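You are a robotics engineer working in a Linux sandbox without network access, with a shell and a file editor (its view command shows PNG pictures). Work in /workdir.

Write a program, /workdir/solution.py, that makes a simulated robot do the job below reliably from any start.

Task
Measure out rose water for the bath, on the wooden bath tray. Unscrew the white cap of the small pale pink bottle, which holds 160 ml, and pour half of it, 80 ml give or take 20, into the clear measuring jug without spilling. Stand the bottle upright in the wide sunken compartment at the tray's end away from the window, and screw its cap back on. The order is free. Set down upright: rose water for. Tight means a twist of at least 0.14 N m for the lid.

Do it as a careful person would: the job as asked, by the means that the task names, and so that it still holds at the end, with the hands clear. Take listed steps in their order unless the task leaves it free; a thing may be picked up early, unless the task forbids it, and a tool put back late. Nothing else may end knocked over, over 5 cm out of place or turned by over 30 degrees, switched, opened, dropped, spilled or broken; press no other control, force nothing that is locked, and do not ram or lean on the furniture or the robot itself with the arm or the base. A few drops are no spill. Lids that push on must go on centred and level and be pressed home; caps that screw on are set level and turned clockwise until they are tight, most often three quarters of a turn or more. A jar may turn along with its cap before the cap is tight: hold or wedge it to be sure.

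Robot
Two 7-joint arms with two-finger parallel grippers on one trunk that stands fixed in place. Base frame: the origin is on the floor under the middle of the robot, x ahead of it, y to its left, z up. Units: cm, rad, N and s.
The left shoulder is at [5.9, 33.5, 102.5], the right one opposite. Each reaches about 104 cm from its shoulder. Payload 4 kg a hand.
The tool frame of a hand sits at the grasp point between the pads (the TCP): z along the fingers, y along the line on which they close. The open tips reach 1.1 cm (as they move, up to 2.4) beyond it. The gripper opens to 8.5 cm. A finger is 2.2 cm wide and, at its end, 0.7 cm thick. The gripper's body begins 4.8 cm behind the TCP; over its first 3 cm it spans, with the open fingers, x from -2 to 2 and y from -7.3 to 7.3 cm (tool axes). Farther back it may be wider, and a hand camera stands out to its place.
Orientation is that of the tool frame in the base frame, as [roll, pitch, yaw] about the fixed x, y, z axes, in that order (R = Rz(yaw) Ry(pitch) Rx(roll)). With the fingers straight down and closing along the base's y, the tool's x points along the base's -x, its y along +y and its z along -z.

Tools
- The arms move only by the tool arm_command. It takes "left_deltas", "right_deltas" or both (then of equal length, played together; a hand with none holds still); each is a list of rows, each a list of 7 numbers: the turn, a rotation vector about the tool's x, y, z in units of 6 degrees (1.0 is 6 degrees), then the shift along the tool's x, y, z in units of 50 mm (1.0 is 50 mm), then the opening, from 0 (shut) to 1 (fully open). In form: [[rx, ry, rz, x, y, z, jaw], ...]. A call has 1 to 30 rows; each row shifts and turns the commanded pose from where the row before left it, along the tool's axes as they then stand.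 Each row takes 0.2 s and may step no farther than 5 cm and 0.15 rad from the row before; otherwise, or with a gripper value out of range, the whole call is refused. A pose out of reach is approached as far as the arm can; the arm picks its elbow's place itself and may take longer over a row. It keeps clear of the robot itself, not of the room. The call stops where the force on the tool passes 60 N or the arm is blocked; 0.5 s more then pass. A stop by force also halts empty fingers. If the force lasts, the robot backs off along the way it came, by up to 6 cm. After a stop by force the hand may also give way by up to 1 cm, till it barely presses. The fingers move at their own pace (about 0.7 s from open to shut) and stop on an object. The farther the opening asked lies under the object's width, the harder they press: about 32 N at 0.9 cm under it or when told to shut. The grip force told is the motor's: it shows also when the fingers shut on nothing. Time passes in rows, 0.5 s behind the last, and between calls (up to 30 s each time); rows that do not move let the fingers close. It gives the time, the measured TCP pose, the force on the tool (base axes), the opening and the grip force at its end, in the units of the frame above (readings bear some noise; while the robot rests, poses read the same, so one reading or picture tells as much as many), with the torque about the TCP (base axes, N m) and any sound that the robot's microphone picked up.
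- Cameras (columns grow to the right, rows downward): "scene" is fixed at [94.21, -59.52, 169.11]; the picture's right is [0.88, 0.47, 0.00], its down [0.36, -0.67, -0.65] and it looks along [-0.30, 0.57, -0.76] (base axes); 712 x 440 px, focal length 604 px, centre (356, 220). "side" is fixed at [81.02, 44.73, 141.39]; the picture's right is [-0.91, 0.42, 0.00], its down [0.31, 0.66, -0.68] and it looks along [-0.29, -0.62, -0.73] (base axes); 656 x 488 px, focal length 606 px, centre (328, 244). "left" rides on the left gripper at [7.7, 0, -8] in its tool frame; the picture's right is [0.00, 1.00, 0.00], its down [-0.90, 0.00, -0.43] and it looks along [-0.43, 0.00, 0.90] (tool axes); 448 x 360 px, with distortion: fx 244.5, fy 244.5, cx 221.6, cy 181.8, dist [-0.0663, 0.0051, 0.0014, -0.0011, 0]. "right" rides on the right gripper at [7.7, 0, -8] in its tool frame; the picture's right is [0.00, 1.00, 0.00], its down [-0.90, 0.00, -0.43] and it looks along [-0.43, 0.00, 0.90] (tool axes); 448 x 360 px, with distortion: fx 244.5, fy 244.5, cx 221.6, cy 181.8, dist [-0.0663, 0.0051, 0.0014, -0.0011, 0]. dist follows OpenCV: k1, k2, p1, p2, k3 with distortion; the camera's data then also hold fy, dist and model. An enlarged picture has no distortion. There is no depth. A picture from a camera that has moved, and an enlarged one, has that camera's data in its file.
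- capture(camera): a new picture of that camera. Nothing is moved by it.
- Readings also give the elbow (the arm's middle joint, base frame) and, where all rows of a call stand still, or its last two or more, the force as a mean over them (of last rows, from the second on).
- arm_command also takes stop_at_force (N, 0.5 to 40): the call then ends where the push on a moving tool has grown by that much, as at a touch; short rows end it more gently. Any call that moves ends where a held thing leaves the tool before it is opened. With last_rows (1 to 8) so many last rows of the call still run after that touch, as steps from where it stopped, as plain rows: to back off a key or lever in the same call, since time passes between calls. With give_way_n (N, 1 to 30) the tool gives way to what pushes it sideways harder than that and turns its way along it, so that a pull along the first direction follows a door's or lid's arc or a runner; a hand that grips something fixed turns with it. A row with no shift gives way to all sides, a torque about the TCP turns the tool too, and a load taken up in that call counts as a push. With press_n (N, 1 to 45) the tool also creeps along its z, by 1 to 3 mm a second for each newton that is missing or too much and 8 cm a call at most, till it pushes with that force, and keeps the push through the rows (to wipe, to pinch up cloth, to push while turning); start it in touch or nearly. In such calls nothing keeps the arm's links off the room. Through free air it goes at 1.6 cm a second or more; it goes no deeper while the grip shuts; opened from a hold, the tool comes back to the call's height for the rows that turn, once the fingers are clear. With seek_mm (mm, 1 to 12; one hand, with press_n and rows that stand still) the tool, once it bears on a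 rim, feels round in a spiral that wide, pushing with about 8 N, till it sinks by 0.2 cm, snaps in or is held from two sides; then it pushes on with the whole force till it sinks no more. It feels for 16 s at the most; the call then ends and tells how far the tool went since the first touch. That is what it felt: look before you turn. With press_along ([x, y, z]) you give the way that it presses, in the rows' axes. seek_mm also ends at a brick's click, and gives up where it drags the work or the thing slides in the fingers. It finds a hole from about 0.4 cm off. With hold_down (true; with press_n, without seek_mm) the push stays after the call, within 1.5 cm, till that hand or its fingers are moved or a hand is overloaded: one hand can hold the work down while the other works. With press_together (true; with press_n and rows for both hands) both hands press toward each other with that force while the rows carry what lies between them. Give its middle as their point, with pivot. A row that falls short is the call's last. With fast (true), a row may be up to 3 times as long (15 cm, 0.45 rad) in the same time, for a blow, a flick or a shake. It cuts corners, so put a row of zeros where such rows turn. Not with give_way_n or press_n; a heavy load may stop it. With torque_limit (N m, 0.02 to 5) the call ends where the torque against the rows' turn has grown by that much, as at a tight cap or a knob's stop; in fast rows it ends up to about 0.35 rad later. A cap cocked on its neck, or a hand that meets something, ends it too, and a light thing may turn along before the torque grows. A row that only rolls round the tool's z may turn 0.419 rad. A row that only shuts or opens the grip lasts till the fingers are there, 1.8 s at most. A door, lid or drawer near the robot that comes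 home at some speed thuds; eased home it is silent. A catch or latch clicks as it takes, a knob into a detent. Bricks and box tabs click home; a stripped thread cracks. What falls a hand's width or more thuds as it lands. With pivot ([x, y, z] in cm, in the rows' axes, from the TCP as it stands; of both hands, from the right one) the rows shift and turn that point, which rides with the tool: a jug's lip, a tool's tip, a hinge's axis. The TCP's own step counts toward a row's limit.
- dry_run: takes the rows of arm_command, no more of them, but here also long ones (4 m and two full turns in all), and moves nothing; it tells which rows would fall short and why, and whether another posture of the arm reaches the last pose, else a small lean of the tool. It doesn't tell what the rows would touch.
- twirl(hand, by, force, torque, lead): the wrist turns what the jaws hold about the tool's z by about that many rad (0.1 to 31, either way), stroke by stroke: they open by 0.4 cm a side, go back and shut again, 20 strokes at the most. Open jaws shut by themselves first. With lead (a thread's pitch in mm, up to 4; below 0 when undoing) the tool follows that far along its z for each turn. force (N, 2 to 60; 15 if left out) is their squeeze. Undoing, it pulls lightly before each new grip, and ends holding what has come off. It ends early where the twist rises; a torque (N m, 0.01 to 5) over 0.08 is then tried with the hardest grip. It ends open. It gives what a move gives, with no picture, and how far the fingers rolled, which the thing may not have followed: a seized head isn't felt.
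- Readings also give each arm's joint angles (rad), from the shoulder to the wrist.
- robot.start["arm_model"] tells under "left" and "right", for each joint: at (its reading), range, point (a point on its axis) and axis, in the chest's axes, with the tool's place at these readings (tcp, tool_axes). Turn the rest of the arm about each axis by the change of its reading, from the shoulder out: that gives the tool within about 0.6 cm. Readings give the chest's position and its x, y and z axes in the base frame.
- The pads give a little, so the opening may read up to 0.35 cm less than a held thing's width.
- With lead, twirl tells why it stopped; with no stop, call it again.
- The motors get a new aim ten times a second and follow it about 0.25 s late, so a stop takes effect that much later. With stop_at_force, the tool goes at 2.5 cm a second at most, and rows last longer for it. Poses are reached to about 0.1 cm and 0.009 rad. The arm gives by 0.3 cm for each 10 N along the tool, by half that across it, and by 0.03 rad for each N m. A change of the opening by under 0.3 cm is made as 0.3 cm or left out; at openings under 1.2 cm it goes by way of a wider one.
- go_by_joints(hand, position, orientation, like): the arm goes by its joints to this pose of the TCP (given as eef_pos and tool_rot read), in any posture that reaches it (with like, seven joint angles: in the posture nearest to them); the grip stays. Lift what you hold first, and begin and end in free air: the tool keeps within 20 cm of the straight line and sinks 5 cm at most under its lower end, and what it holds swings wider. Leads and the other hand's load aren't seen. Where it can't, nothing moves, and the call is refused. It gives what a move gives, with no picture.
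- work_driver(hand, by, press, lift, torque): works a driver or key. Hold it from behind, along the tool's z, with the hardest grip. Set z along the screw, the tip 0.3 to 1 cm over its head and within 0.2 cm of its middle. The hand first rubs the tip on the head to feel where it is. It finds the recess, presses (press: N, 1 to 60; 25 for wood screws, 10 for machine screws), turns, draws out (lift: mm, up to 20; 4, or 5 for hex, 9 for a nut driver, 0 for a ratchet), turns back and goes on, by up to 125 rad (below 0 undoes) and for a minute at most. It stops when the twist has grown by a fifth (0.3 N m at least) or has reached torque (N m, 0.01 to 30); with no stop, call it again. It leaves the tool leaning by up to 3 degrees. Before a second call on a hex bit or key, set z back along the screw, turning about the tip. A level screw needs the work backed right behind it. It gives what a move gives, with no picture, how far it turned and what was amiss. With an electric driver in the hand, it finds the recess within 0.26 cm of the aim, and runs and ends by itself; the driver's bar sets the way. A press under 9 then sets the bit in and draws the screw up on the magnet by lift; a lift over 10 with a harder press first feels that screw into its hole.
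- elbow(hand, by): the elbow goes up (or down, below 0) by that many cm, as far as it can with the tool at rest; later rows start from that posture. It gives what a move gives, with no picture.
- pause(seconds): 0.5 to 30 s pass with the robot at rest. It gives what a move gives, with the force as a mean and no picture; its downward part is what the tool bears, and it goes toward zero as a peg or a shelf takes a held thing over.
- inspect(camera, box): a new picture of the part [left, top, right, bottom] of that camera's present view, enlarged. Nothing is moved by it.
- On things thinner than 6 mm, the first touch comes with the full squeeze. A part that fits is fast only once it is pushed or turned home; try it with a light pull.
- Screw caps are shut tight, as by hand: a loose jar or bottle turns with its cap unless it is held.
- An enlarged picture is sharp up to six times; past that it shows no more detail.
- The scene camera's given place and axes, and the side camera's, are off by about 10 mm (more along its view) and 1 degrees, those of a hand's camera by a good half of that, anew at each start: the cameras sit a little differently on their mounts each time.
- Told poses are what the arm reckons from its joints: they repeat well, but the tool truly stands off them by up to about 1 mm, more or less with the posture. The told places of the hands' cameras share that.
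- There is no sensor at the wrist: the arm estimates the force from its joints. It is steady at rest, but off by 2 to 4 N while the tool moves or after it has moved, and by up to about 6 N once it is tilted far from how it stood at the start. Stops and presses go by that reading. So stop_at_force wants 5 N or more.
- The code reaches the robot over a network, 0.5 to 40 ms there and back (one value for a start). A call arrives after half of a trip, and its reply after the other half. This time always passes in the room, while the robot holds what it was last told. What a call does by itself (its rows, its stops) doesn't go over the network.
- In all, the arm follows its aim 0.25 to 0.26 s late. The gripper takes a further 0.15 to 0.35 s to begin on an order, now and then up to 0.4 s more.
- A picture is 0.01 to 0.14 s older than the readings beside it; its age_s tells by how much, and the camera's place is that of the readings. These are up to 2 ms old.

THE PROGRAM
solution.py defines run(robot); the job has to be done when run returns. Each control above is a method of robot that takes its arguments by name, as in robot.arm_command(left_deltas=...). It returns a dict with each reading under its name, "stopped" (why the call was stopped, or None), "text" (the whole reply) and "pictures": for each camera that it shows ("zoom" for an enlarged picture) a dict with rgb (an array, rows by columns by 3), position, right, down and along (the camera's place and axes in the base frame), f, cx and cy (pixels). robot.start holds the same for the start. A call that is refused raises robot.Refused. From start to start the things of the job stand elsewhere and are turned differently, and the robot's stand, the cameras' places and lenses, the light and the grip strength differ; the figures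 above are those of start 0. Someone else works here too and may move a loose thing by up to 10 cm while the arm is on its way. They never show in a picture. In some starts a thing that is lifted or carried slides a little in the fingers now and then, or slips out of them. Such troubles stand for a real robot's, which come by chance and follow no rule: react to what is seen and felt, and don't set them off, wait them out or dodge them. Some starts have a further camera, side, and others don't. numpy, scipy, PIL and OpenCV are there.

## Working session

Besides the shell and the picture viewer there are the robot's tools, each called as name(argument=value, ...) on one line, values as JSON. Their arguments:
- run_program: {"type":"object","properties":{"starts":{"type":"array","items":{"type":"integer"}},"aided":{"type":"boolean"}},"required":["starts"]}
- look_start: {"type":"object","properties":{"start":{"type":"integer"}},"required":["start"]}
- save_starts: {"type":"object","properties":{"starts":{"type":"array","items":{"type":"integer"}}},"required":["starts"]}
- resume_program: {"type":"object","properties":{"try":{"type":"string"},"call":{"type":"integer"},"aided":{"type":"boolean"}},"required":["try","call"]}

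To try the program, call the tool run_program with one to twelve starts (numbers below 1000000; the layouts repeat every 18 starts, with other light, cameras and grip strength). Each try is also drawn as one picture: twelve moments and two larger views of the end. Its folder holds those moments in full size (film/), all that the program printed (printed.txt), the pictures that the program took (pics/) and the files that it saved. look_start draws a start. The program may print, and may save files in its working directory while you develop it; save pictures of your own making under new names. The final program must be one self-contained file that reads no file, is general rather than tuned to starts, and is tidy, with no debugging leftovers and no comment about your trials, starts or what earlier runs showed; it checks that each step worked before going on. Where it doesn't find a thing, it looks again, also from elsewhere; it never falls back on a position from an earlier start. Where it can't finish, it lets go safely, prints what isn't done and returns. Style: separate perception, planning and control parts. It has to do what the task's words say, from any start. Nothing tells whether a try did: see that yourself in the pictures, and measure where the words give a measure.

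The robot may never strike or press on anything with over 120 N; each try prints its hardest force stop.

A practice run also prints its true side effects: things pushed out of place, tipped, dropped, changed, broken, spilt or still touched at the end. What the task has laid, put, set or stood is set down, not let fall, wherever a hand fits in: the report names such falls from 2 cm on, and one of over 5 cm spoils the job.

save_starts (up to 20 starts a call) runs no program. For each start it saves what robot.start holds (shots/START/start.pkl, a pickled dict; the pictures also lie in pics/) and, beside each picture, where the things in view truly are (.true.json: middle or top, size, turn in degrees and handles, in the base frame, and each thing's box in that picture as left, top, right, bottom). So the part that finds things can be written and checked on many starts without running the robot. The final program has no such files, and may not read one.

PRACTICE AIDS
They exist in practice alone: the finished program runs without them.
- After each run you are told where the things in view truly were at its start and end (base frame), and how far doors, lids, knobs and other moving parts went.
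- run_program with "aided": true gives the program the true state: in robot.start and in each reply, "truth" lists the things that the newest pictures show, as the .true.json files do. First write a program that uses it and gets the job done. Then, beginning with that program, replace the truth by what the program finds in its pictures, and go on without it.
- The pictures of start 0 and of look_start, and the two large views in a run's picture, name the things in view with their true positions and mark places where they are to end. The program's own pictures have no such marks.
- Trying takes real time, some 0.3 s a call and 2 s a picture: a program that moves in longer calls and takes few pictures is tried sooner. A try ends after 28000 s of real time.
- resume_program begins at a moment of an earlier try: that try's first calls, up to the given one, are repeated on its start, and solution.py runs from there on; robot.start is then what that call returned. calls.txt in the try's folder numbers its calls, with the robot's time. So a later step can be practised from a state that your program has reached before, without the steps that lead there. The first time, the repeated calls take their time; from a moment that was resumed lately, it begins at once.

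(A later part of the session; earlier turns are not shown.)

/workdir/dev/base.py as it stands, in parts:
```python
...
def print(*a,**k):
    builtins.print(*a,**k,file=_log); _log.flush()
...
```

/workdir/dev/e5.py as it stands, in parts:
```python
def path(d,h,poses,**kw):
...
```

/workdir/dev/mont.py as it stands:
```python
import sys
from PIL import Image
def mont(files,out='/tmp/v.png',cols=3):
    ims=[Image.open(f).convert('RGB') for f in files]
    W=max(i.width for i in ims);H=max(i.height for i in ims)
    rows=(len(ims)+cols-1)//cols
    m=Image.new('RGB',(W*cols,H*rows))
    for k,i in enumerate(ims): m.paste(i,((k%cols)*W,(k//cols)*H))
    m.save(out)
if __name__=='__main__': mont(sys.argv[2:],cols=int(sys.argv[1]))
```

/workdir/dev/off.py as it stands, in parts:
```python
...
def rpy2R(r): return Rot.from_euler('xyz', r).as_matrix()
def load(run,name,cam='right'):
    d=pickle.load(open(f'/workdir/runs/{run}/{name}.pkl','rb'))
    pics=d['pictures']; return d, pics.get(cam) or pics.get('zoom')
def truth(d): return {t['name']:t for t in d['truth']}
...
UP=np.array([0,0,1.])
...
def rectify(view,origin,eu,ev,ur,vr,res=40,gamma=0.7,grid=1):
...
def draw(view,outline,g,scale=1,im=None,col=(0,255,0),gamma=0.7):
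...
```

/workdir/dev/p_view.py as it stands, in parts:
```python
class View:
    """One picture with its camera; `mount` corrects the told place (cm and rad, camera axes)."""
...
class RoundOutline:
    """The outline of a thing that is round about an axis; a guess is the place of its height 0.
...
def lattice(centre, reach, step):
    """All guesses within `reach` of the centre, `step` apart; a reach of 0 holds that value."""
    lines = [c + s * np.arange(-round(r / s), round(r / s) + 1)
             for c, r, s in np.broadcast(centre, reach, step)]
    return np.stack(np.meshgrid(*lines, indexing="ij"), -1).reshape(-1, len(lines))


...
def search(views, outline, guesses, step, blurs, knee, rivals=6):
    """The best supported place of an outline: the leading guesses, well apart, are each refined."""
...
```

View /tmp/v.png

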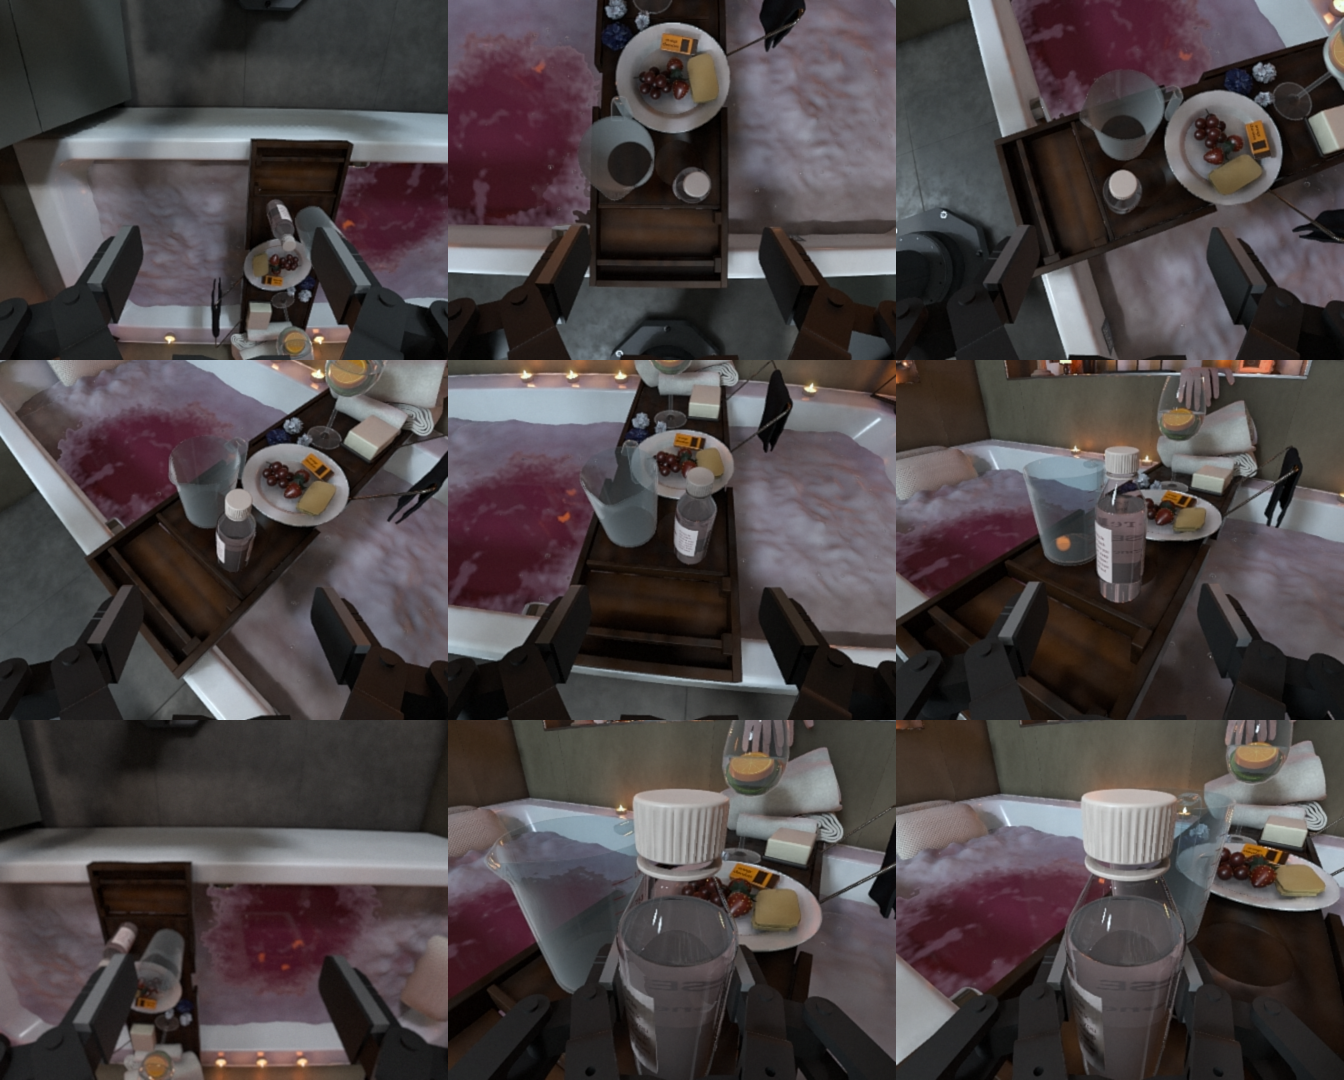

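```bash
cd /workdir; cat > /tmp/t1.py <<'E'
import sys; sys.path.insert(0,'/workdir/dev')
from off import *
import json
M=pickle.load(open('/workdir/dev/mounts.pkl','rb'))
for s in range(18):
    f=sorted(glob.glob(f'/workdir/shots/{s}/**/*.true.json',recursive=True))
    T={}
    for g in f:
        j=json.load(open(g)); j=j if isinstance(j,list) else j.get('things',j)
        for t in j: T[t['name']]=t
    c=np.array(T["bath tray's end compartment"]['top'])
    print(s,c,np.array(T['rose water bottle']['centre'])-c,T['rose water bottle']['yaw'],T['rose water bottle']['tilt'],np.array(T['measuring jug']['centre'])-c,T['measuring jug']['yaw'])
ims=[]
for run,n,z in [('008_start0','v1',60),('008_start3','v1',60),('008_start0','v3',60),('008_start3','v1',57)]:
    d,p=load(run,n); v=View(p,M[run]); c=np.array(truth(d)["bath tray's end compartment"]['top'])
    ims.append(rectify(v,[c[0],c[1],z],[1,0,0],[0,1,0],(-12,22),(-14,14),res=20,gamma=0.5,grid=2))
cv2.imwrite('/tmp/v.png',np.vstack([np.hstack(ims[:2]),np.hstack(ims[2:])]))
E
python3 /tmp/t1.py; for s in 1 4; do grep -E "^move|bottle" runs/008_start$s/log.txt | cut -c1-170 | tail -8; done
```

```text
0 [68.  1. 57.] [ 8.2 -4.7  9.2] 140.0 0 [13.2  5.   7.6] 0.0
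1 [73.  1. 57.] [ 9.4 -4.   9.2] -166.0 0 [13.2  5.   7.6] 0.0
2 [68.  1. 57.] [ 9.6 -6.1  9.2] -40.0 0 [13.2  5.   7.6] 0.0
3 [73.  1. 57.] [10.5 -6.3  9.2] 2.0 0 [13.2  5.   7.6] 0.0
4 [63.  6. 57.] [11.6 -5.8  9.2] -70.0 0 [13.2  5.   7.6] 0.0
5 [73.  1. 57.] [11.1 -5.4  9.2] 107.0 0 [13.2  5.   7.6] 0.0
6 [68.  1. 57.] [ 8.8 -8.   9.2] 140.0 0 [13.2  5.   7.6] 0.0
7 [68.  1. 57.] [ 7.6 -6.9  9.2] 15.0 0 [13.2  5.   7.6] 0.0
8 [68.  1. 57.] [13.  -4.7  9.2] -6.0 0 [13.2  5.   7.6] 0.0
9 [73. -4. 57.] [12.6 -6.2  9.2] -80.0 0 [13.2  5.   7.6] 0.0
10 [73.  1. 57.] [12.  -8.   9.2] 46.0 0 [13.2  5.   7.6] 0.0
11 [68. -4. 57.] [12.3 -7.3  9.2] -16.0 0 [13.2  5.   7.6] 0.0
12 [68. -4. 57.] [11.5 -6.2  9.2] -162.0 0 [13.2  5.   7.6] 0.0
13 [73.  1. 57.] [ 7.6 -7.3  9.2] -102.0 1 [13.2  5.   7.6] 0.0
14 [63.  6. 57.] [ 7.6 -6.   9.2] -52.0 1 [13.2  5.   7.6] 0.0
15 [68.  1. 57.] [ 7.6 -7.6  9.2] -64.0 2 [13.2  5.   7.6] 0.0
16 [63.  6. 57.] [ 9.2 -7.4  9.2] 106.0 0 [13.2  5.   7.6] 0.0
17 [68. -4. 57.] [ 8.8 -7.5  9.2] 59.0 0 [13.2  5.   7.6] 0.0
move right [82.4 -3.  66.2] err [-0.07 -0.04 -0.09] [-0.24   0.079  0.004] stop None F [0.8, 1.0, -0.4] q [0.234, 1.642, -0.093, 1.183, 0.309, -1.122, -0.005] t 34.2
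   bottle [82.4, -3.0, 66.2] tilt 0 yaw -165.0 in tool [-0.01  -0.059  0.081] w 4.61 34.7 lid [82.4, -2.9, 73.1]
move right [82.4 -3.  69.2] err [0.01 0.   0.12] [ 0.33  -0.093 -0.052] stop None F [1.1, -0.2, 0.4] q [0.227, 1.564, -0.094, 1.258, 0.318, -1.115, -0.007] t 37.0
   bottle [82.8, -2.7, 66.3] tilt 7 yaw -164.0 in tool [-2.937 -0.063  0.857] w 4.61 23.1 lid [82.1, -3.2, 73.2]
move right [73.   3.  69.2] err [-0.01  0.1  -0.19] [-0.057  0.022  0.011] stop None F [1.3, 0.8, -1.4] q [0.354, 1.548, -0.173, 1.497, 0.143, -1.328, 0.159] t 39.2
   bottle [74.3, 3.9, 66.2] tilt 34 yaw -168.0 in tool [-2.603 -0.039  1.864] w 4.61 34.1 lid [70.9, 2.1, 71.9]
move right [73.   3.  64.4] err [0.46 0.4  3.  ] [-0.087  2.899 -0.312] stop None F [-12.0, -1.4, 32.3] q [0.361, 1.627, -0.164, 1.403, 0.161, -1.363, 0.15] t 40.5
   bottle [74.2, 3.9, 66.0] tilt 35 yaw -167.0 in tool [-1.332 -0.072  0.989] w 4.61 35.1 lid [70.7, 2.0, 71.7]
move right [74.6  0.2 66.2] err [ 0.   -0.08  0.04] [-0.026  0.026 -0.246] stop None F [-3.1, -1.4, -1.5] q [0.398, 1.599, 0.0, 1.429, 0.129, -1.335, -0.01] t 34.2
   bottle [74.6, 0.2, 66.2] tilt 0 yaw -70.0 in tool [-0.106 -0.08   0.036] w 4.67 30.4 lid [74.6, 0.2, 73.1]
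move right [74.6  0.2 69.2] err [0.   0.   0.14] [-0.02   0.367 -0.148] stop None F [-2.6, -1.2, -0.5] q [0.396, 1.532, -0.005, 1.496, 0.129, -1.344, -0.007] t 37.4
   bottle [74.8, 0.4, 66.2] tilt 1 yaw -76.0 in tool [-3.087 -0.081  0.634] w 4.6 28.6 lid [74.7, 0.4, 73.1]
move right [63.   8.  69.2] err [-0.05  0.14 -0.26] [-0.182 -0.093  0.011] stop None F [-3.2, -1.3, -1.6] q [0.59, 1.545, -0.147, 1.677, -0.089, -1.538, 0.14] t 40.0
   bottle [64.4, 9.0, 66.0] tilt 39 yaw -73.0 in tool [-2.709 -0.026  2.036] w 4.6 30.8 lid [60.6, 7.0, 71.5]
move right [63.   8.  64.4] err [-0.13  0.39  1.69] [1.057 2.164 0.41 ] stop None F [-15.6, -4.5, 20.2] q [0.592, 1.641, -0.127, 1.581, -0.052, -1.571, 0.113] t 41.3
   bottle [63.5, 8.9, 65.1] tilt 53 yaw -68.0 in tool [-0.92  -0.104  0.883] w 4.6 30.7 lid [58.8, 5.9, 69.3]
```

View /tmp/v.png

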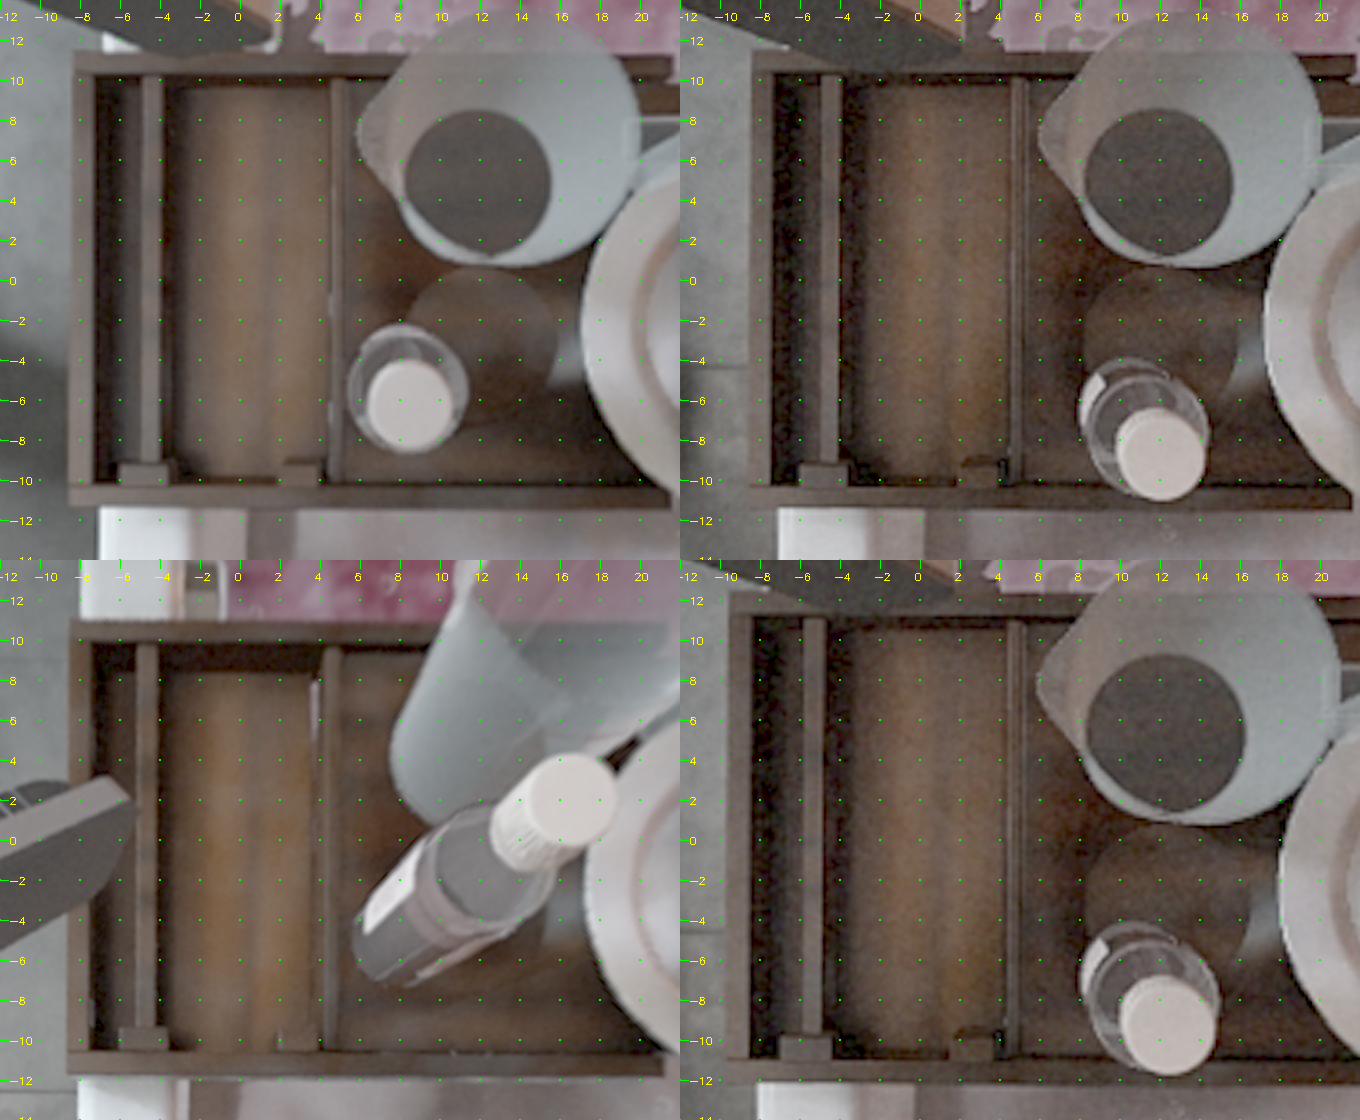

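```bash
cd /workdir; cat > /tmp/t2.py <<'E'
import sys; sys.path.insert(0,'/workdir/dev')
from off import *
import json
M=pickle.load(open('/workdir/dev/mounts.pkl','rb'))
def tray_outline(guesses, eye):
    """Outer edges of the tray's near end; a guess is the middle of the compartment's floor and the tray's yaw."""
    cos, sin, zero = np.cos(guesses[:, 3]), np.sin(guesses[:, 3]), np.zeros(len(guesses))
    length, width = np.stack([cos, sin, zero], 1), np.stack([-sin, cos, zero], 1)
    points, tangents = [], []
    for outward, offset, first, last, count in ((-width, 11.45, -8.5, 20, 16), (width, 11.45, -20, 8.5, 16), (-length, 8.55, -11.4, 11.4, 16)):
        middle = guesses[:, :3] + offset * outward
        seen_from_outside = ((eye - middle) * outward).sum(1, keepdims=True) > 0
        middle = middle + UP * np.where(seen_from_outside, -1.0, 3.0)
        forward = np.cross(UP, outward)
        spans = first + (last - first) * (np.arange(count) + 0.5) / count
        points.append(middle[:, None] + spans[:, None] * forward[:, None])
        tangents.append(np.repeat(forward[:, None], count, 1))
    points = np.concatenate(points, 1)
    return points, np.concatenate(tangents, 1), np.full(points.shape[1], -1)
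if __name__=='__main__':
  for s in range(18):
    st=pickle.load(open(f'/workdir/shots/{s}/start.pkl','rb'))
    T={}
    for g in sorted(glob.glob(f'/workdir/shots/{s}/**/*.true.json',recursive=True)):
        j=json.load(open(g)); j=j if isinstance(j,list) else j.get('things',j)
        for t in j: T[t['name']]=t
    c=np.array(T["bath tray's end compartment"]['top'])
    V=[View(st['pictures'][k]) for k in('left','right')]
    t=time.time()
    step=[1.5,1.5,3,0.08]
    g,sc=search(V,tray_outline,lattice([70,0,57,0],[21,21,3,0.24],step),step,(4,2),0.4)
    print(s,g-np.r_[c,0],sc,round(time.time()-t,2),end='')
    if s<9:
        run=f'008_start{s}'
        V=[View(load(run,n)[1],M[run]) for n in('v1','v2','v3','v4')]
        step=[0.7,0.7,1,0.03];t=time.time()
        g,sc=search(V,tray_outline,lattice(g,[2.1,2.1,3,0.06],step),step,(2,1),0.4,rivals=2)
        print('  fine',g-np.r_[c,0],sc,round(time.time()-t,2),end='')
    print()
E
python3 /tmp/t2.py
```

```text
0 [-0.016  0.172 -0.844  0.005] 0.6024561585127609 0.78  fine [ 1.122 -0.091 -0.25  -0.003] 0.4815602492678458 0.29
1 [ 0.234  0.172 -0.281 -0.003] 0.5684396114564001 0.72  fine [ 1.241 -0.091 -0.344  0.001] 0.475916270509919 0.27
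2 [ 0.734 -0.578 -1.594  0.003] 0.5232416104511906 0.69  fine [ 1.369 -0.053  0.    -0.005] 0.47877108761019127 0.28
3 [-0.281 -0.578  0.    -0.018] 0.5510825199799849 0.71  fine [ 1.009 -0.141 -0.156 -0.003] 0.48272946997281774 0.27
4 [-0.266 -0.094  0.375 -0.003] 0.5694879603166005 0.7  fine [ 1.025  0.191 -0.312 -0.004] 0.4942126202348559 0.28
5 [-0.094  0.359  0.094  0.013] 0.5909362123583031 0.7  fine [ 1.131 -0.056 -0.25   0.002] 0.5342441091163003 0.26
6 [ 1.344 -0.203 -1.125  0.01 ] 0.6089704474455361 0.7  fine [ 1.169  0.016 -0.156  0.001] 0.5078981554365228 0.26
7 [ 0.078  0.172  1.219 -0.01 ] 0.502839763024584 0.72  fine [ 1.128 -0.047 -0.219  0.002] 0.5280694144297167 0.27
8 [ 1.578  0.219 -0.656 -0.003] 0.5409392985571172 0.72  fine [ 1.075 -0.153 -0.312  0.003] 0.5269728527804917 0.29
9 [ 0.094 -0.219 -0.281  0.005] 0.5561605860827838 0.69
10 [ 0.609  0.172 -0.562 -0.003] 0.5988449115041754 0.7
11 [ 0.031  0.297 -1.031  0.   ] 0.5554903495822341 0.69
12 [ 0.031 -0.406  0.375  0.007] 0.554700181579121 0.69
13 [-0.328  0.359  0.469 -0.035] 0.5153729436357638 0.7
14 [ 0.109 -0.844  0.281  0.003] 0.577443164374791 0.67
15 [ 0.5    0.266 -1.219 -0.003] 0.6129342227625088 0.68
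16 [ 0.812  0.703 -0.844  0.   ] 0.49954517219259886 0.71
17 [ 0.219  0.25  -0.844 -0.003] 0.5752535372878025 0.69
```

```bash
cd /workdir; cat > /tmp/t2.py <<'E'
import sys; sys.path.insert(0,'/workdir/dev')
from off import *
import json
M=pickle.load(open('/workdir/dev/mounts.pkl','rb'))
class TrayOutline:
    """Straight edges at the tray's near end; a guess is the middle of the compartment's floor and the tray's yaw.

    edges: (degrees that the edge faces, its distance from the middle, first and last cm along it, points,
    side, height that it shows at when seen from outside)
    """
    def __init__(self, edges):
        self.edges = edges
    def __call__(self, guesses, eye):
        points, tangents, sides = [], [], []
        for facing, distance, first, last, count, side, lower in self.edges:
            yaw = guesses[:, 3] + np.radians(facing)
            outward = np.column_stack([np.cos(yaw), np.sin(yaw), 0 * yaw])
            forward = np.cross(UP, outward)
            middle = guesses[:, :3] + distance * outward
            outside = ((eye - middle) * outward).sum(1, keepdims=True) > 0
            middle = middle + UP * np.where(outside, lower, 3.0)
            spans = first + (last - first) * (np.arange(count) + 0.5) / count
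            points.append(middle[:, None] + spans[:, None] * forward[:, None])
            tangents.append(np.repeat(forward[:, None], count, 1))
            sides.append(np.full(count, side))
        return np.concatenate(points, 1), np.concatenate(tangents, 1), np.concatenate(sides)
SIL=[(-90,11.45,-8.5,20,16,-1,-1),(90,11.45,-20,8.5,16,-1,-1),(180,8.5,-11.4,11.4,16,-1,-1)]
DET=SIL+[(180,7.35,-10,10,10,-1,3),(180,5.0,-9,9,10,1,3),(180,3.9,-9,9,10,-1,3)]
if __name__=='__main__':
  for s in range(9):
    run=f'008_start{s}'
    c=np.array(truth(load(run,'v1')[0])["bath tray's end compartment"]['top'])
    V=[View(load(run,n)[1],M[run]) for n in('v1','v2','v3','v4')]
    step=[0.5,0.7,1,0.03];t=time.time()
    g,sc=search(V,TrayOutline(DET),lattice(np.r_[c+[.3,.4,.5],0.01],[2.5,2.1,3,0.06],step),step,(2,1),0.3,rivals=3)
    print('  fine',g-np.r_[c,0],sc,round(time.time()-t,2))
  RIM=RoundOutline(arcs=[(11.6,4.75,0,360,36,0),(0.4,3.6,0,360,16,-1)],walls=[((0.5,3.85),(11.4,4.75),10,0)])
  for nm,O in [('all',RIM),('rim+wall',RoundOutline(arcs=[(11.6,4.75,0,360,36,0)],walls=[((0.5,3.85),(11.4,4.75),10,0)])),('signed',RoundOutline(arcs=[(11.6,4.75,90,270,20,0),(11.6,4.75,-90,90,12,0),(0.2,3.8,-80,80,12,1)],walls=[((0.5,3.85),(11.4,4.75),10,0)]))]:
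   print(nm)
   for s in range(9):
    run=f'008_start{s}'
    c=np.array(truth(load(run,'v1')[0])["bath tray's end compartment"]['top'])
    V=[View(load(run,n)[1],M[run]) for n in('v1','v2','v3','v4')]
    step=[0.6,0.6,0.4];t=time.time()
    G=lattice(c+[12.2,0.1,1.8],[18,12,0],step)
    g,sc=search(V,O,G,step,(2,1),0.15)
    far=np.linalg.norm(G-g,axis=1)>3
    print('  jug',g-c,round(sc,3),round(search(V,O,G[far],step,(2,1),0.15)[1],3),round(time.time()-t,2))
E
python3 /tmp/t2.py
```

```text
  fine [-0.278 -0.016 -0.562 -0.004] 0.5299955759461908 0.62
  fine [-0.184 -0.038 -0.594  0.001] 0.5376361842504632 0.59
  fine [-0.075  0.006 -0.312 -0.005] 0.5285353235135613 0.57
  fine [-0.388 -0.103 -0.5   -0.005] 0.5219168924884475 0.65
  fine [-0.325  0.269 -0.531 -0.007] 0.5350506132193248 0.58
  fine [-0.169 -0.059 -0.469 -0.   ] 0.5618371029446716 0.61
  fine [-0.216  0.072 -0.5    0.001] 0.5387124536535831 0.59
  fine [-0.216  0.006 -0.5   -0.002] 0.5287234964594036 0.6
  fine [-0.247 -0.103 -0.531  0.002] 0.5503107126359126 0.6
all
  jug [11.938  4.881  1.813] 0.484 0.292 1.21
  jug [11.975  4.862  1.813] 0.476 0.278 1.13
  jug [12.106  4.825  2.213] 0.498 0.294 1.17
  jug [11.881  4.9    2.   ] 0.52 0.29 1.08
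  jug [11.769  4.956  2.138] 0.504 0.3 1.17
  jug [12.013  4.956  1.95 ] 0.503 0.278 1.12
  jug [11.975  5.013  1.938] 0.516 0.288 1.1
  jug [11.994  5.013  1.987] 0.505 0.287 1.24
  jug [11.881  4.844  1.937] 0.531 0.284 1.1
rim+wall
  jug [11.806  4.788  1.925] 0.546 0.312 0.97
  jug [11.881  4.769  1.75 ] 0.536 0.314 0.89
  jug [11.975  4.769  2.3  ] 0.561 0.323 1.03
  jug [11.825  4.863  1.963] 0.592 0.338 1.06
  jug [11.825  4.994  1.787] 0.569 0.337 0.95
  jug [11.862  4.825  2.1  ] 0.553 0.331 0.98
  jug [11.881  4.938  2.012] 0.572 0.319 1.07
  jug [11.844  4.862  2.05 ] 0.568 0.315 1.04
  jug [11.825  4.806  1.975] 0.592 0.349 1.07
signed
  jug [11.788  4.769  1.887] 0.568 0.292 1.29
  jug [11.806  4.769  1.825] 0.556 0.302 1.36
  jug [11.975  4.769  2.237] 0.603 0.294 1.23
  jug [11.825  4.825  1.975] 0.608 0.301 1.16
  jug [11.788  5.012  1.863] 0.601 0.326 1.26
  jug [11.881  4.825  2.062] 0.581 0.323 1.16
  jug [11.881  4.994  1.913] 0.607 0.308 1.16
  jug [11.862  4.863  1.987] 0.602 0.3 1.24
  jug [11.863  4.806  1.925] 0.598 0.331 1.12
```

```bash
cd /workdir; ls runs/009_start0 runs/005_start0; python3 dev/mont.py 3 runs/009_start0/r0_right.png runs/009_start0/r0z_zoom.png runs/009_start0/r1_right.png runs/009_start0/r2_right.png runs/009_start0/ez_zoom.png runs/005_start0/l2_left.png
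```

```text
runs/005_start0:
a1.pkl
a1_right.png
a2.pkl
a2_right.png
calls.txt
film
film.png
l1.pkl
l1_left.png
l2.pkl
l2_left.png
l3.pkl
l3_left.png
l4.pkl
l4_left.png
log.txt
pics
printed.txt
r2.pkl
r2_right.png
r3.pkl
r3_right.png
r4.pkl
r4_right.png
solution.py
t0.pkl
t0_right.png
t1.pkl
t1_right.png
u.pkl
u_right.png
ul.pkl
ul_left.png
zd.pkl
zd_zoom.png
zs.pkl
zs_zoom.png

runs/009_start0:
calls.txt
e.pkl
e_right.png
ez.pkl
ez_zoom.png
film
film.png
log.txt
pics
printed.txt
r0.pkl
r0_right.png
r0z.pkl
r0z_zoom.png
r1.pkl
r1_right.png
r2.pkl
r2_right.png
solution.py
t0.pkl
t0_right.png
t1.pkl
t1_right.png
u.pkl
u_right.png
uz.pkl
uz_zoom.png
```

View /tmp/v.png

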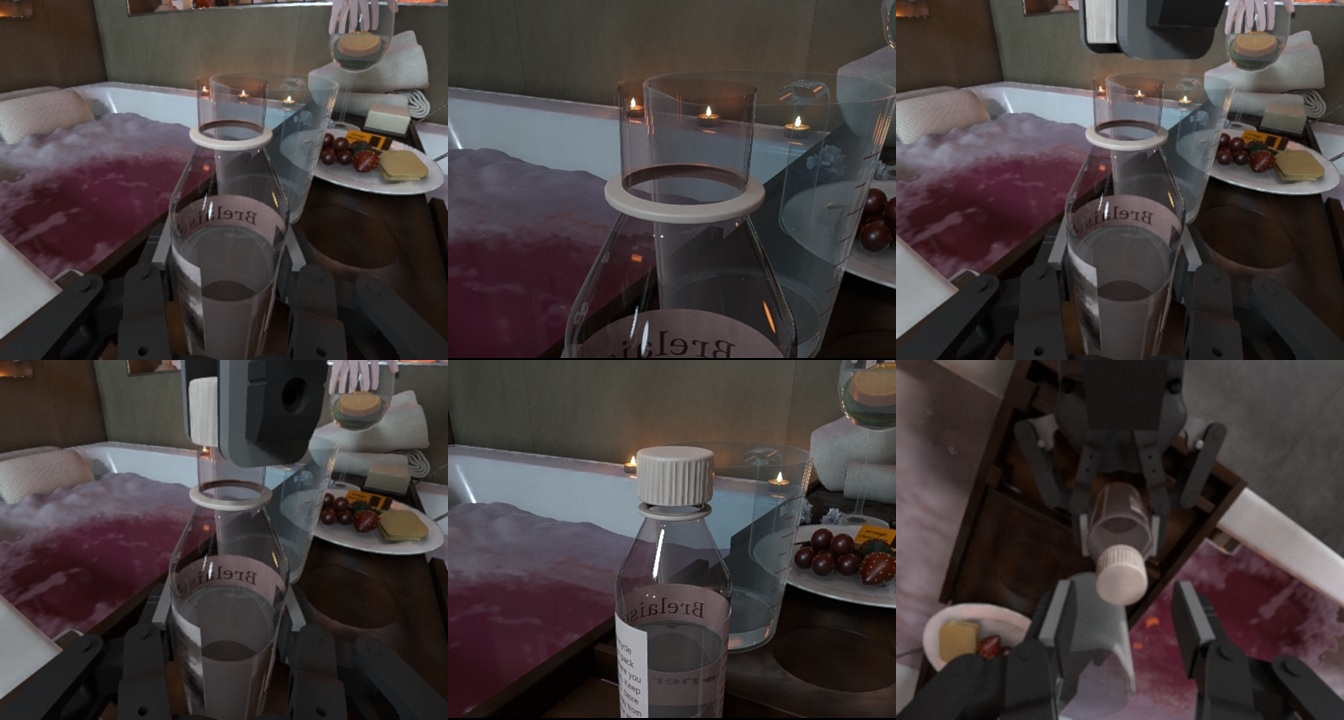

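```bash
cd /workdir; cat > /tmp/t3.py <<'E'
import sys; sys.path.insert(0,'/workdir/dev')
from off import *
M=pickle.load(open('/workdir/dev/mounts.pkl','rb'))
CAP=RoundOutline(arcs=[(15.07,1.35,95,265,16,0),(13.5,1.36,-80,80,14,0)],walls=[((13.6,1.38),(14.95,1.38),8,0)])
RING=RoundOutline(arcs=[(12.9,1.39,-85,85,20,1),(13.05,1.39,85,115,3,1),(13.05,1.39,-115,-85,3,1),(13.1,1.13,-75,75,12,-1)])
ims=[]
for s in range(9):
    run=f'008_start{s}'
    for n in ('v5z','v6','v8','v9z'):
        if s in (1,4) and n=='v9z': continue
        d,p=load(run,n); v=View(p,M[run]); T=truth(d)
        if 'lid' not in T: continue
        foot=np.array(T['lid']['centre'])-[0,0,14.3]
        R=rpy2R(d['right_tool_rot'])
        out=[]
        for O in (CAP,RING):
            step=[0.15]*3;t=time.time()
            g,sc=search([v],O,lattice(foot,0.9,step),step,(2,1),0.15,rivals=4)
            out+= [R.T@(g-foot),round(sc,2)]
        print(s,n,*out,round(time.time()-t,2))
        if n=='v9z' and len(ims)<5: ims.append(draw(v,RING,g,1))
d,p=load('009_start0','r0z'); v=View(p,M['008_start0']);foot=np.array(truth(d)['rose water bottle']['centre'])-[0,0,7.4]
g,sc=search([v],RING,lattice(foot,0.9,step),step,(2,1),0.15,rivals=4);print(g-foot,sc)
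ims.append(draw(v,RING,g,1))
cv2.imwrite('/tmp/v.png',np.vstack([np.hstack([i[:350] for i in ims[:3]]),np.hstack([i[:350] for i in ims[3:]])]))
E
python3 /tmp/t3.py
```

```text
0 v5z [-0.074  0.112  0.053] 0.6 [ 0.041  0.608 -1.024] 0.36 0.07
0 v6 [-0.115 -0.032  0.414] 0.62 [-1.029  0.129 -0.537] 0.37 0.08
0 v8 [-0.086 -0.01  -0.082] 0.66 [-0.163 -0.078  0.442] 0.47 0.08
0 v9z [-0.163 -0.016 -0.058] 0.62 [-0.079 -0.02   0.011] 0.54 0.07
1 v5z [-0.184  0.247  0.047] 0.58 [-0.013  0.161 -1.037] 0.28 0.07
1 v6 [-0.17   0.143  0.108] 0.64 [0.293 0.062 1.193] 0.35 0.08
1 v8 [-0.124  0.164  0.03 ] 0.71 [-0.187  0.091  0.595] 0.46 0.08
2 v5z [0.207 0.176 0.139] 0.59 [ 0.354  0.14  -0.187] 0.28 0.06
2 v6 [ 0.334  0.121 -0.008] 0.66 [0.324 0.357 0.178] 0.42 0.08
2 v8 [ 0.275 -0.026 -0.029] 0.65 [-0.046 -0.364  1.283] 0.39 0.08
2 v9z [ 0.189  0.044 -0.033] 0.57 [ 0.112 -0.022  0.595] 0.45 0.08
3 v5z [ 0.007  0.047 -0.175] 0.66 [ 0.163  0.021 -0.45 ] 0.42 0.07
3 v6 [-0.013  0.03  -0.191] 0.66 [-0.072  0.123  0.352] 0.51 0.08
3 v8 [-0.027 -0.09  -0.321] 0.63 [-0.389 -0.072  1.01 ] 0.44 0.08
3 v9z [-0.084 -0.033 -0.309] 0.64 [-0.    -0.013 -0.238] 0.55 0.07
4 v5z [-0.078  0.022 -0.019] 0.6 [-0.234  0.106  0.76 ] 0.42 0.07
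4 v6 [-0.165  0.043 -0.037] 0.63 [-0.352 -0.007  0.917] 0.49 0.07
4 v8 [-0.161 -0.023 -0.076] 0.55 [-0.216 -0.043  0.199] 0.5 0.09
5 v5z [0.087 0.066 0.011] 0.57 [0.045 0.246 0.44 ] 0.28 0.07
5 v6 [ 0.135 -0.021  0.258] 0.65 [-1.069  0.722  0.217] 0.35 0.07
5 v8 [0.115 0.006 0.015] 0.65 [ 0.068 -0.121  0.474] 0.43 0.07
5 v9z [ 0.048 -0.016 -0.034] 0.66 [ 0.127 -0.008  0.038] 0.54 0.08
6 v5z [-0.083  0.012  0.297] 0.57 [-0.206  0.117  0.893] 0.42 0.08
6 v6 [ 0.017 -0.069  0.104] 0.56 [ 0.027 -0.026  0.415] 0.36 0.08
6 v8 [ 0.001 -0.023  0.008] 0.61 [ 0.075 -0.033  0.103] 0.54 0.07
6 v9z [-0.058 -0.001 -0.014] 0.65 [ 0.026 -0.009  0.057] 0.58 0.07
7 v5z [ 0.057  0.049 -0.149] 0.63 [-0.124  0.167  0.691] 0.36 0.07
7 v6 [ 0.111 -0.006 -0.178] 0.7 [ 0.208 -0.051 -0.077] 0.41 0.07
7 v8 [ 0.03  -0.011 -0.134] 0.67 [-0.49   0.092  1.448] 0.45 0.07
7 v9z [-0.108 -0.131  0.469] 0.42 [ 0.054 -0.049  0.17 ] 0.47 0.08
8 v5z [-0.084  0.049  0.156] 0.61 [ 0.14   0.015 -1.095] 0.4 0.07
8 v6 [-0.007  0.061 -0.062] 0.6 [-0.212  0.234  0.817] 0.44 0.07
8 v8 [-0.018 -0.011 -0.073] 0.57 [-0.068 -0.055  0.177] 0.46 0.08
8 v9z [-0.104 -0.008 -0.152] 0.66 [-0.008 -0.01  -0.102] 0.59 0.07
[0.056 0.047 0.005] 0.6647490467359662
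```

View /tmp/v.png

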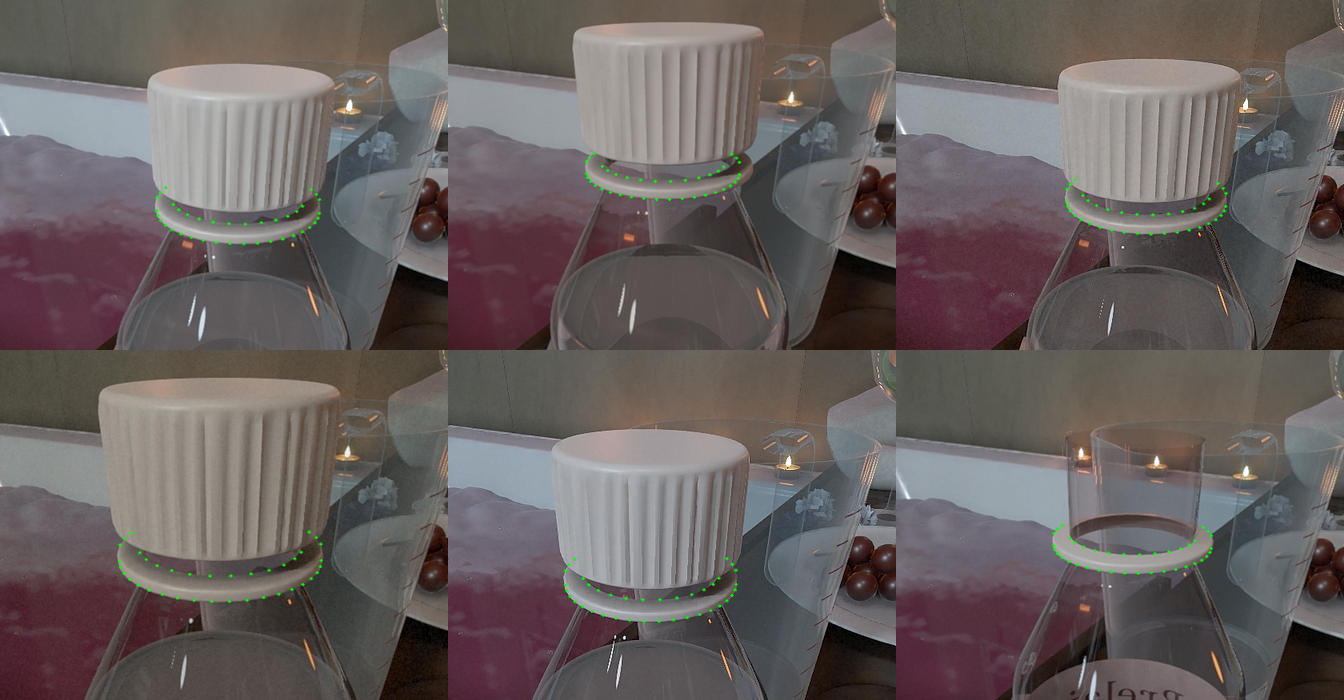

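```bash
cd /workdir; grep -E "^move left" runs/005_start0/log.txt | cut -c1-220; grep -E "twirl|stopped|rolled" runs/005_start0/log.txt | cut -c1-700 | head; python3 - <<'E'
import pickle, numpy as np
st=pickle.load(open('/workdir/shots/0/start.pkl','rb'))
m=st['arm_model']['left']
for k,v in m.items(): print(k,np.round(np.array(v),2).tolist() if not isinstance(v,str) else v)
P=np.array(m['point']);print(np.linalg.norm(P[3]-P[1]),np.linalg.norm(P[5]-P[3]),np.linalg.norm(np.array(m['tcp'])-P[5]))
print([k for k in st])
E
```

```text
move left [68.   3.1 86.4] err [-0.04 -0.09  0.1 ] [ 0.024 -0.229  0.115] stop None F [1.2, -0.9, -0.9] q [0.349, 1.136, -0.421, 0.583, 0.384, 1.466, 2.044] t 21.6
move left [68.   3.1 75.4] err [-0.1   0.08 -0.08] [-0.092  0.286  0.115] stop None F [1.3, -1.0, -0.2] q [0.332, 1.246, -0.403, 0.703, 0.4, 1.248, 2.019] t 24.1
move left [68.   3.1 72.7] err [0.01 0.01 0.06] [-0.206 -0.114 -0.401] stop None F [1.1, -1.9, -0.2] q [0.337, 1.281, -0.393, 0.707, 0.407, 1.208, 2.004] t 25.3
move left [68.1   3.17 76.48] err [-0.03  0.02  0.04] [0. 0. 0.] stop None F [0.9, -0.8, -0.3] q [0.592, 1.213, 0.49, 0.733, -0.482, 1.271, -2.737] t 48.9
fingers rolled: -3.002
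fingers rolled: -2.094
stopped: it has come off its thread and is still held
at [-0.14, 0.47, -0.67, 1.41, 0.29, 1.36, 2.6]
range [[-3.05, 3.05], [-2.2, 2.2], [-3.05, 3.05], [0.03, 2.53], [-3.05, 3.05], [-2.04, 2.04], [-3.05, 3.05]]
point [[6.0, 33.0, -12.84], [5.92, 33.53, 0.0], [15.28, 35.5, 18.75], [24.44, 36.29, 37.68], [41.66, 25.27, 33.56], [50.54, 19.93, 31.38], [50.55, 19.9, 14.63]]
axis [[0.0, 0.0, -1.0], [-0.14, 0.99, 0.0], [0.45, 0.06, 0.89], [0.44, 0.85, -0.28], [0.84, -0.5, -0.21], [0.51, 0.86, 0.0], [0.0, -0.0, -1.0]]Traceback (most recent call last):
    return bound(*args, **kwds)
numpy._core._exceptions._UFuncOutputCastingError: Cannot cast ufunc 'multiply' output from dtype('float64') to dtype('bool') with casting rule 'same_kind'

During handling of the above exception, another exception occurred:

Traceback (most recent call last):
  File "<stdin>", line 4, in <module>
numpy._core._exceptions._UFuncOutputCastingError: Cannot cast ufunc 'multiply' output from dtype('float64') to dtype('bool') with casting rule 'same_kind'
```

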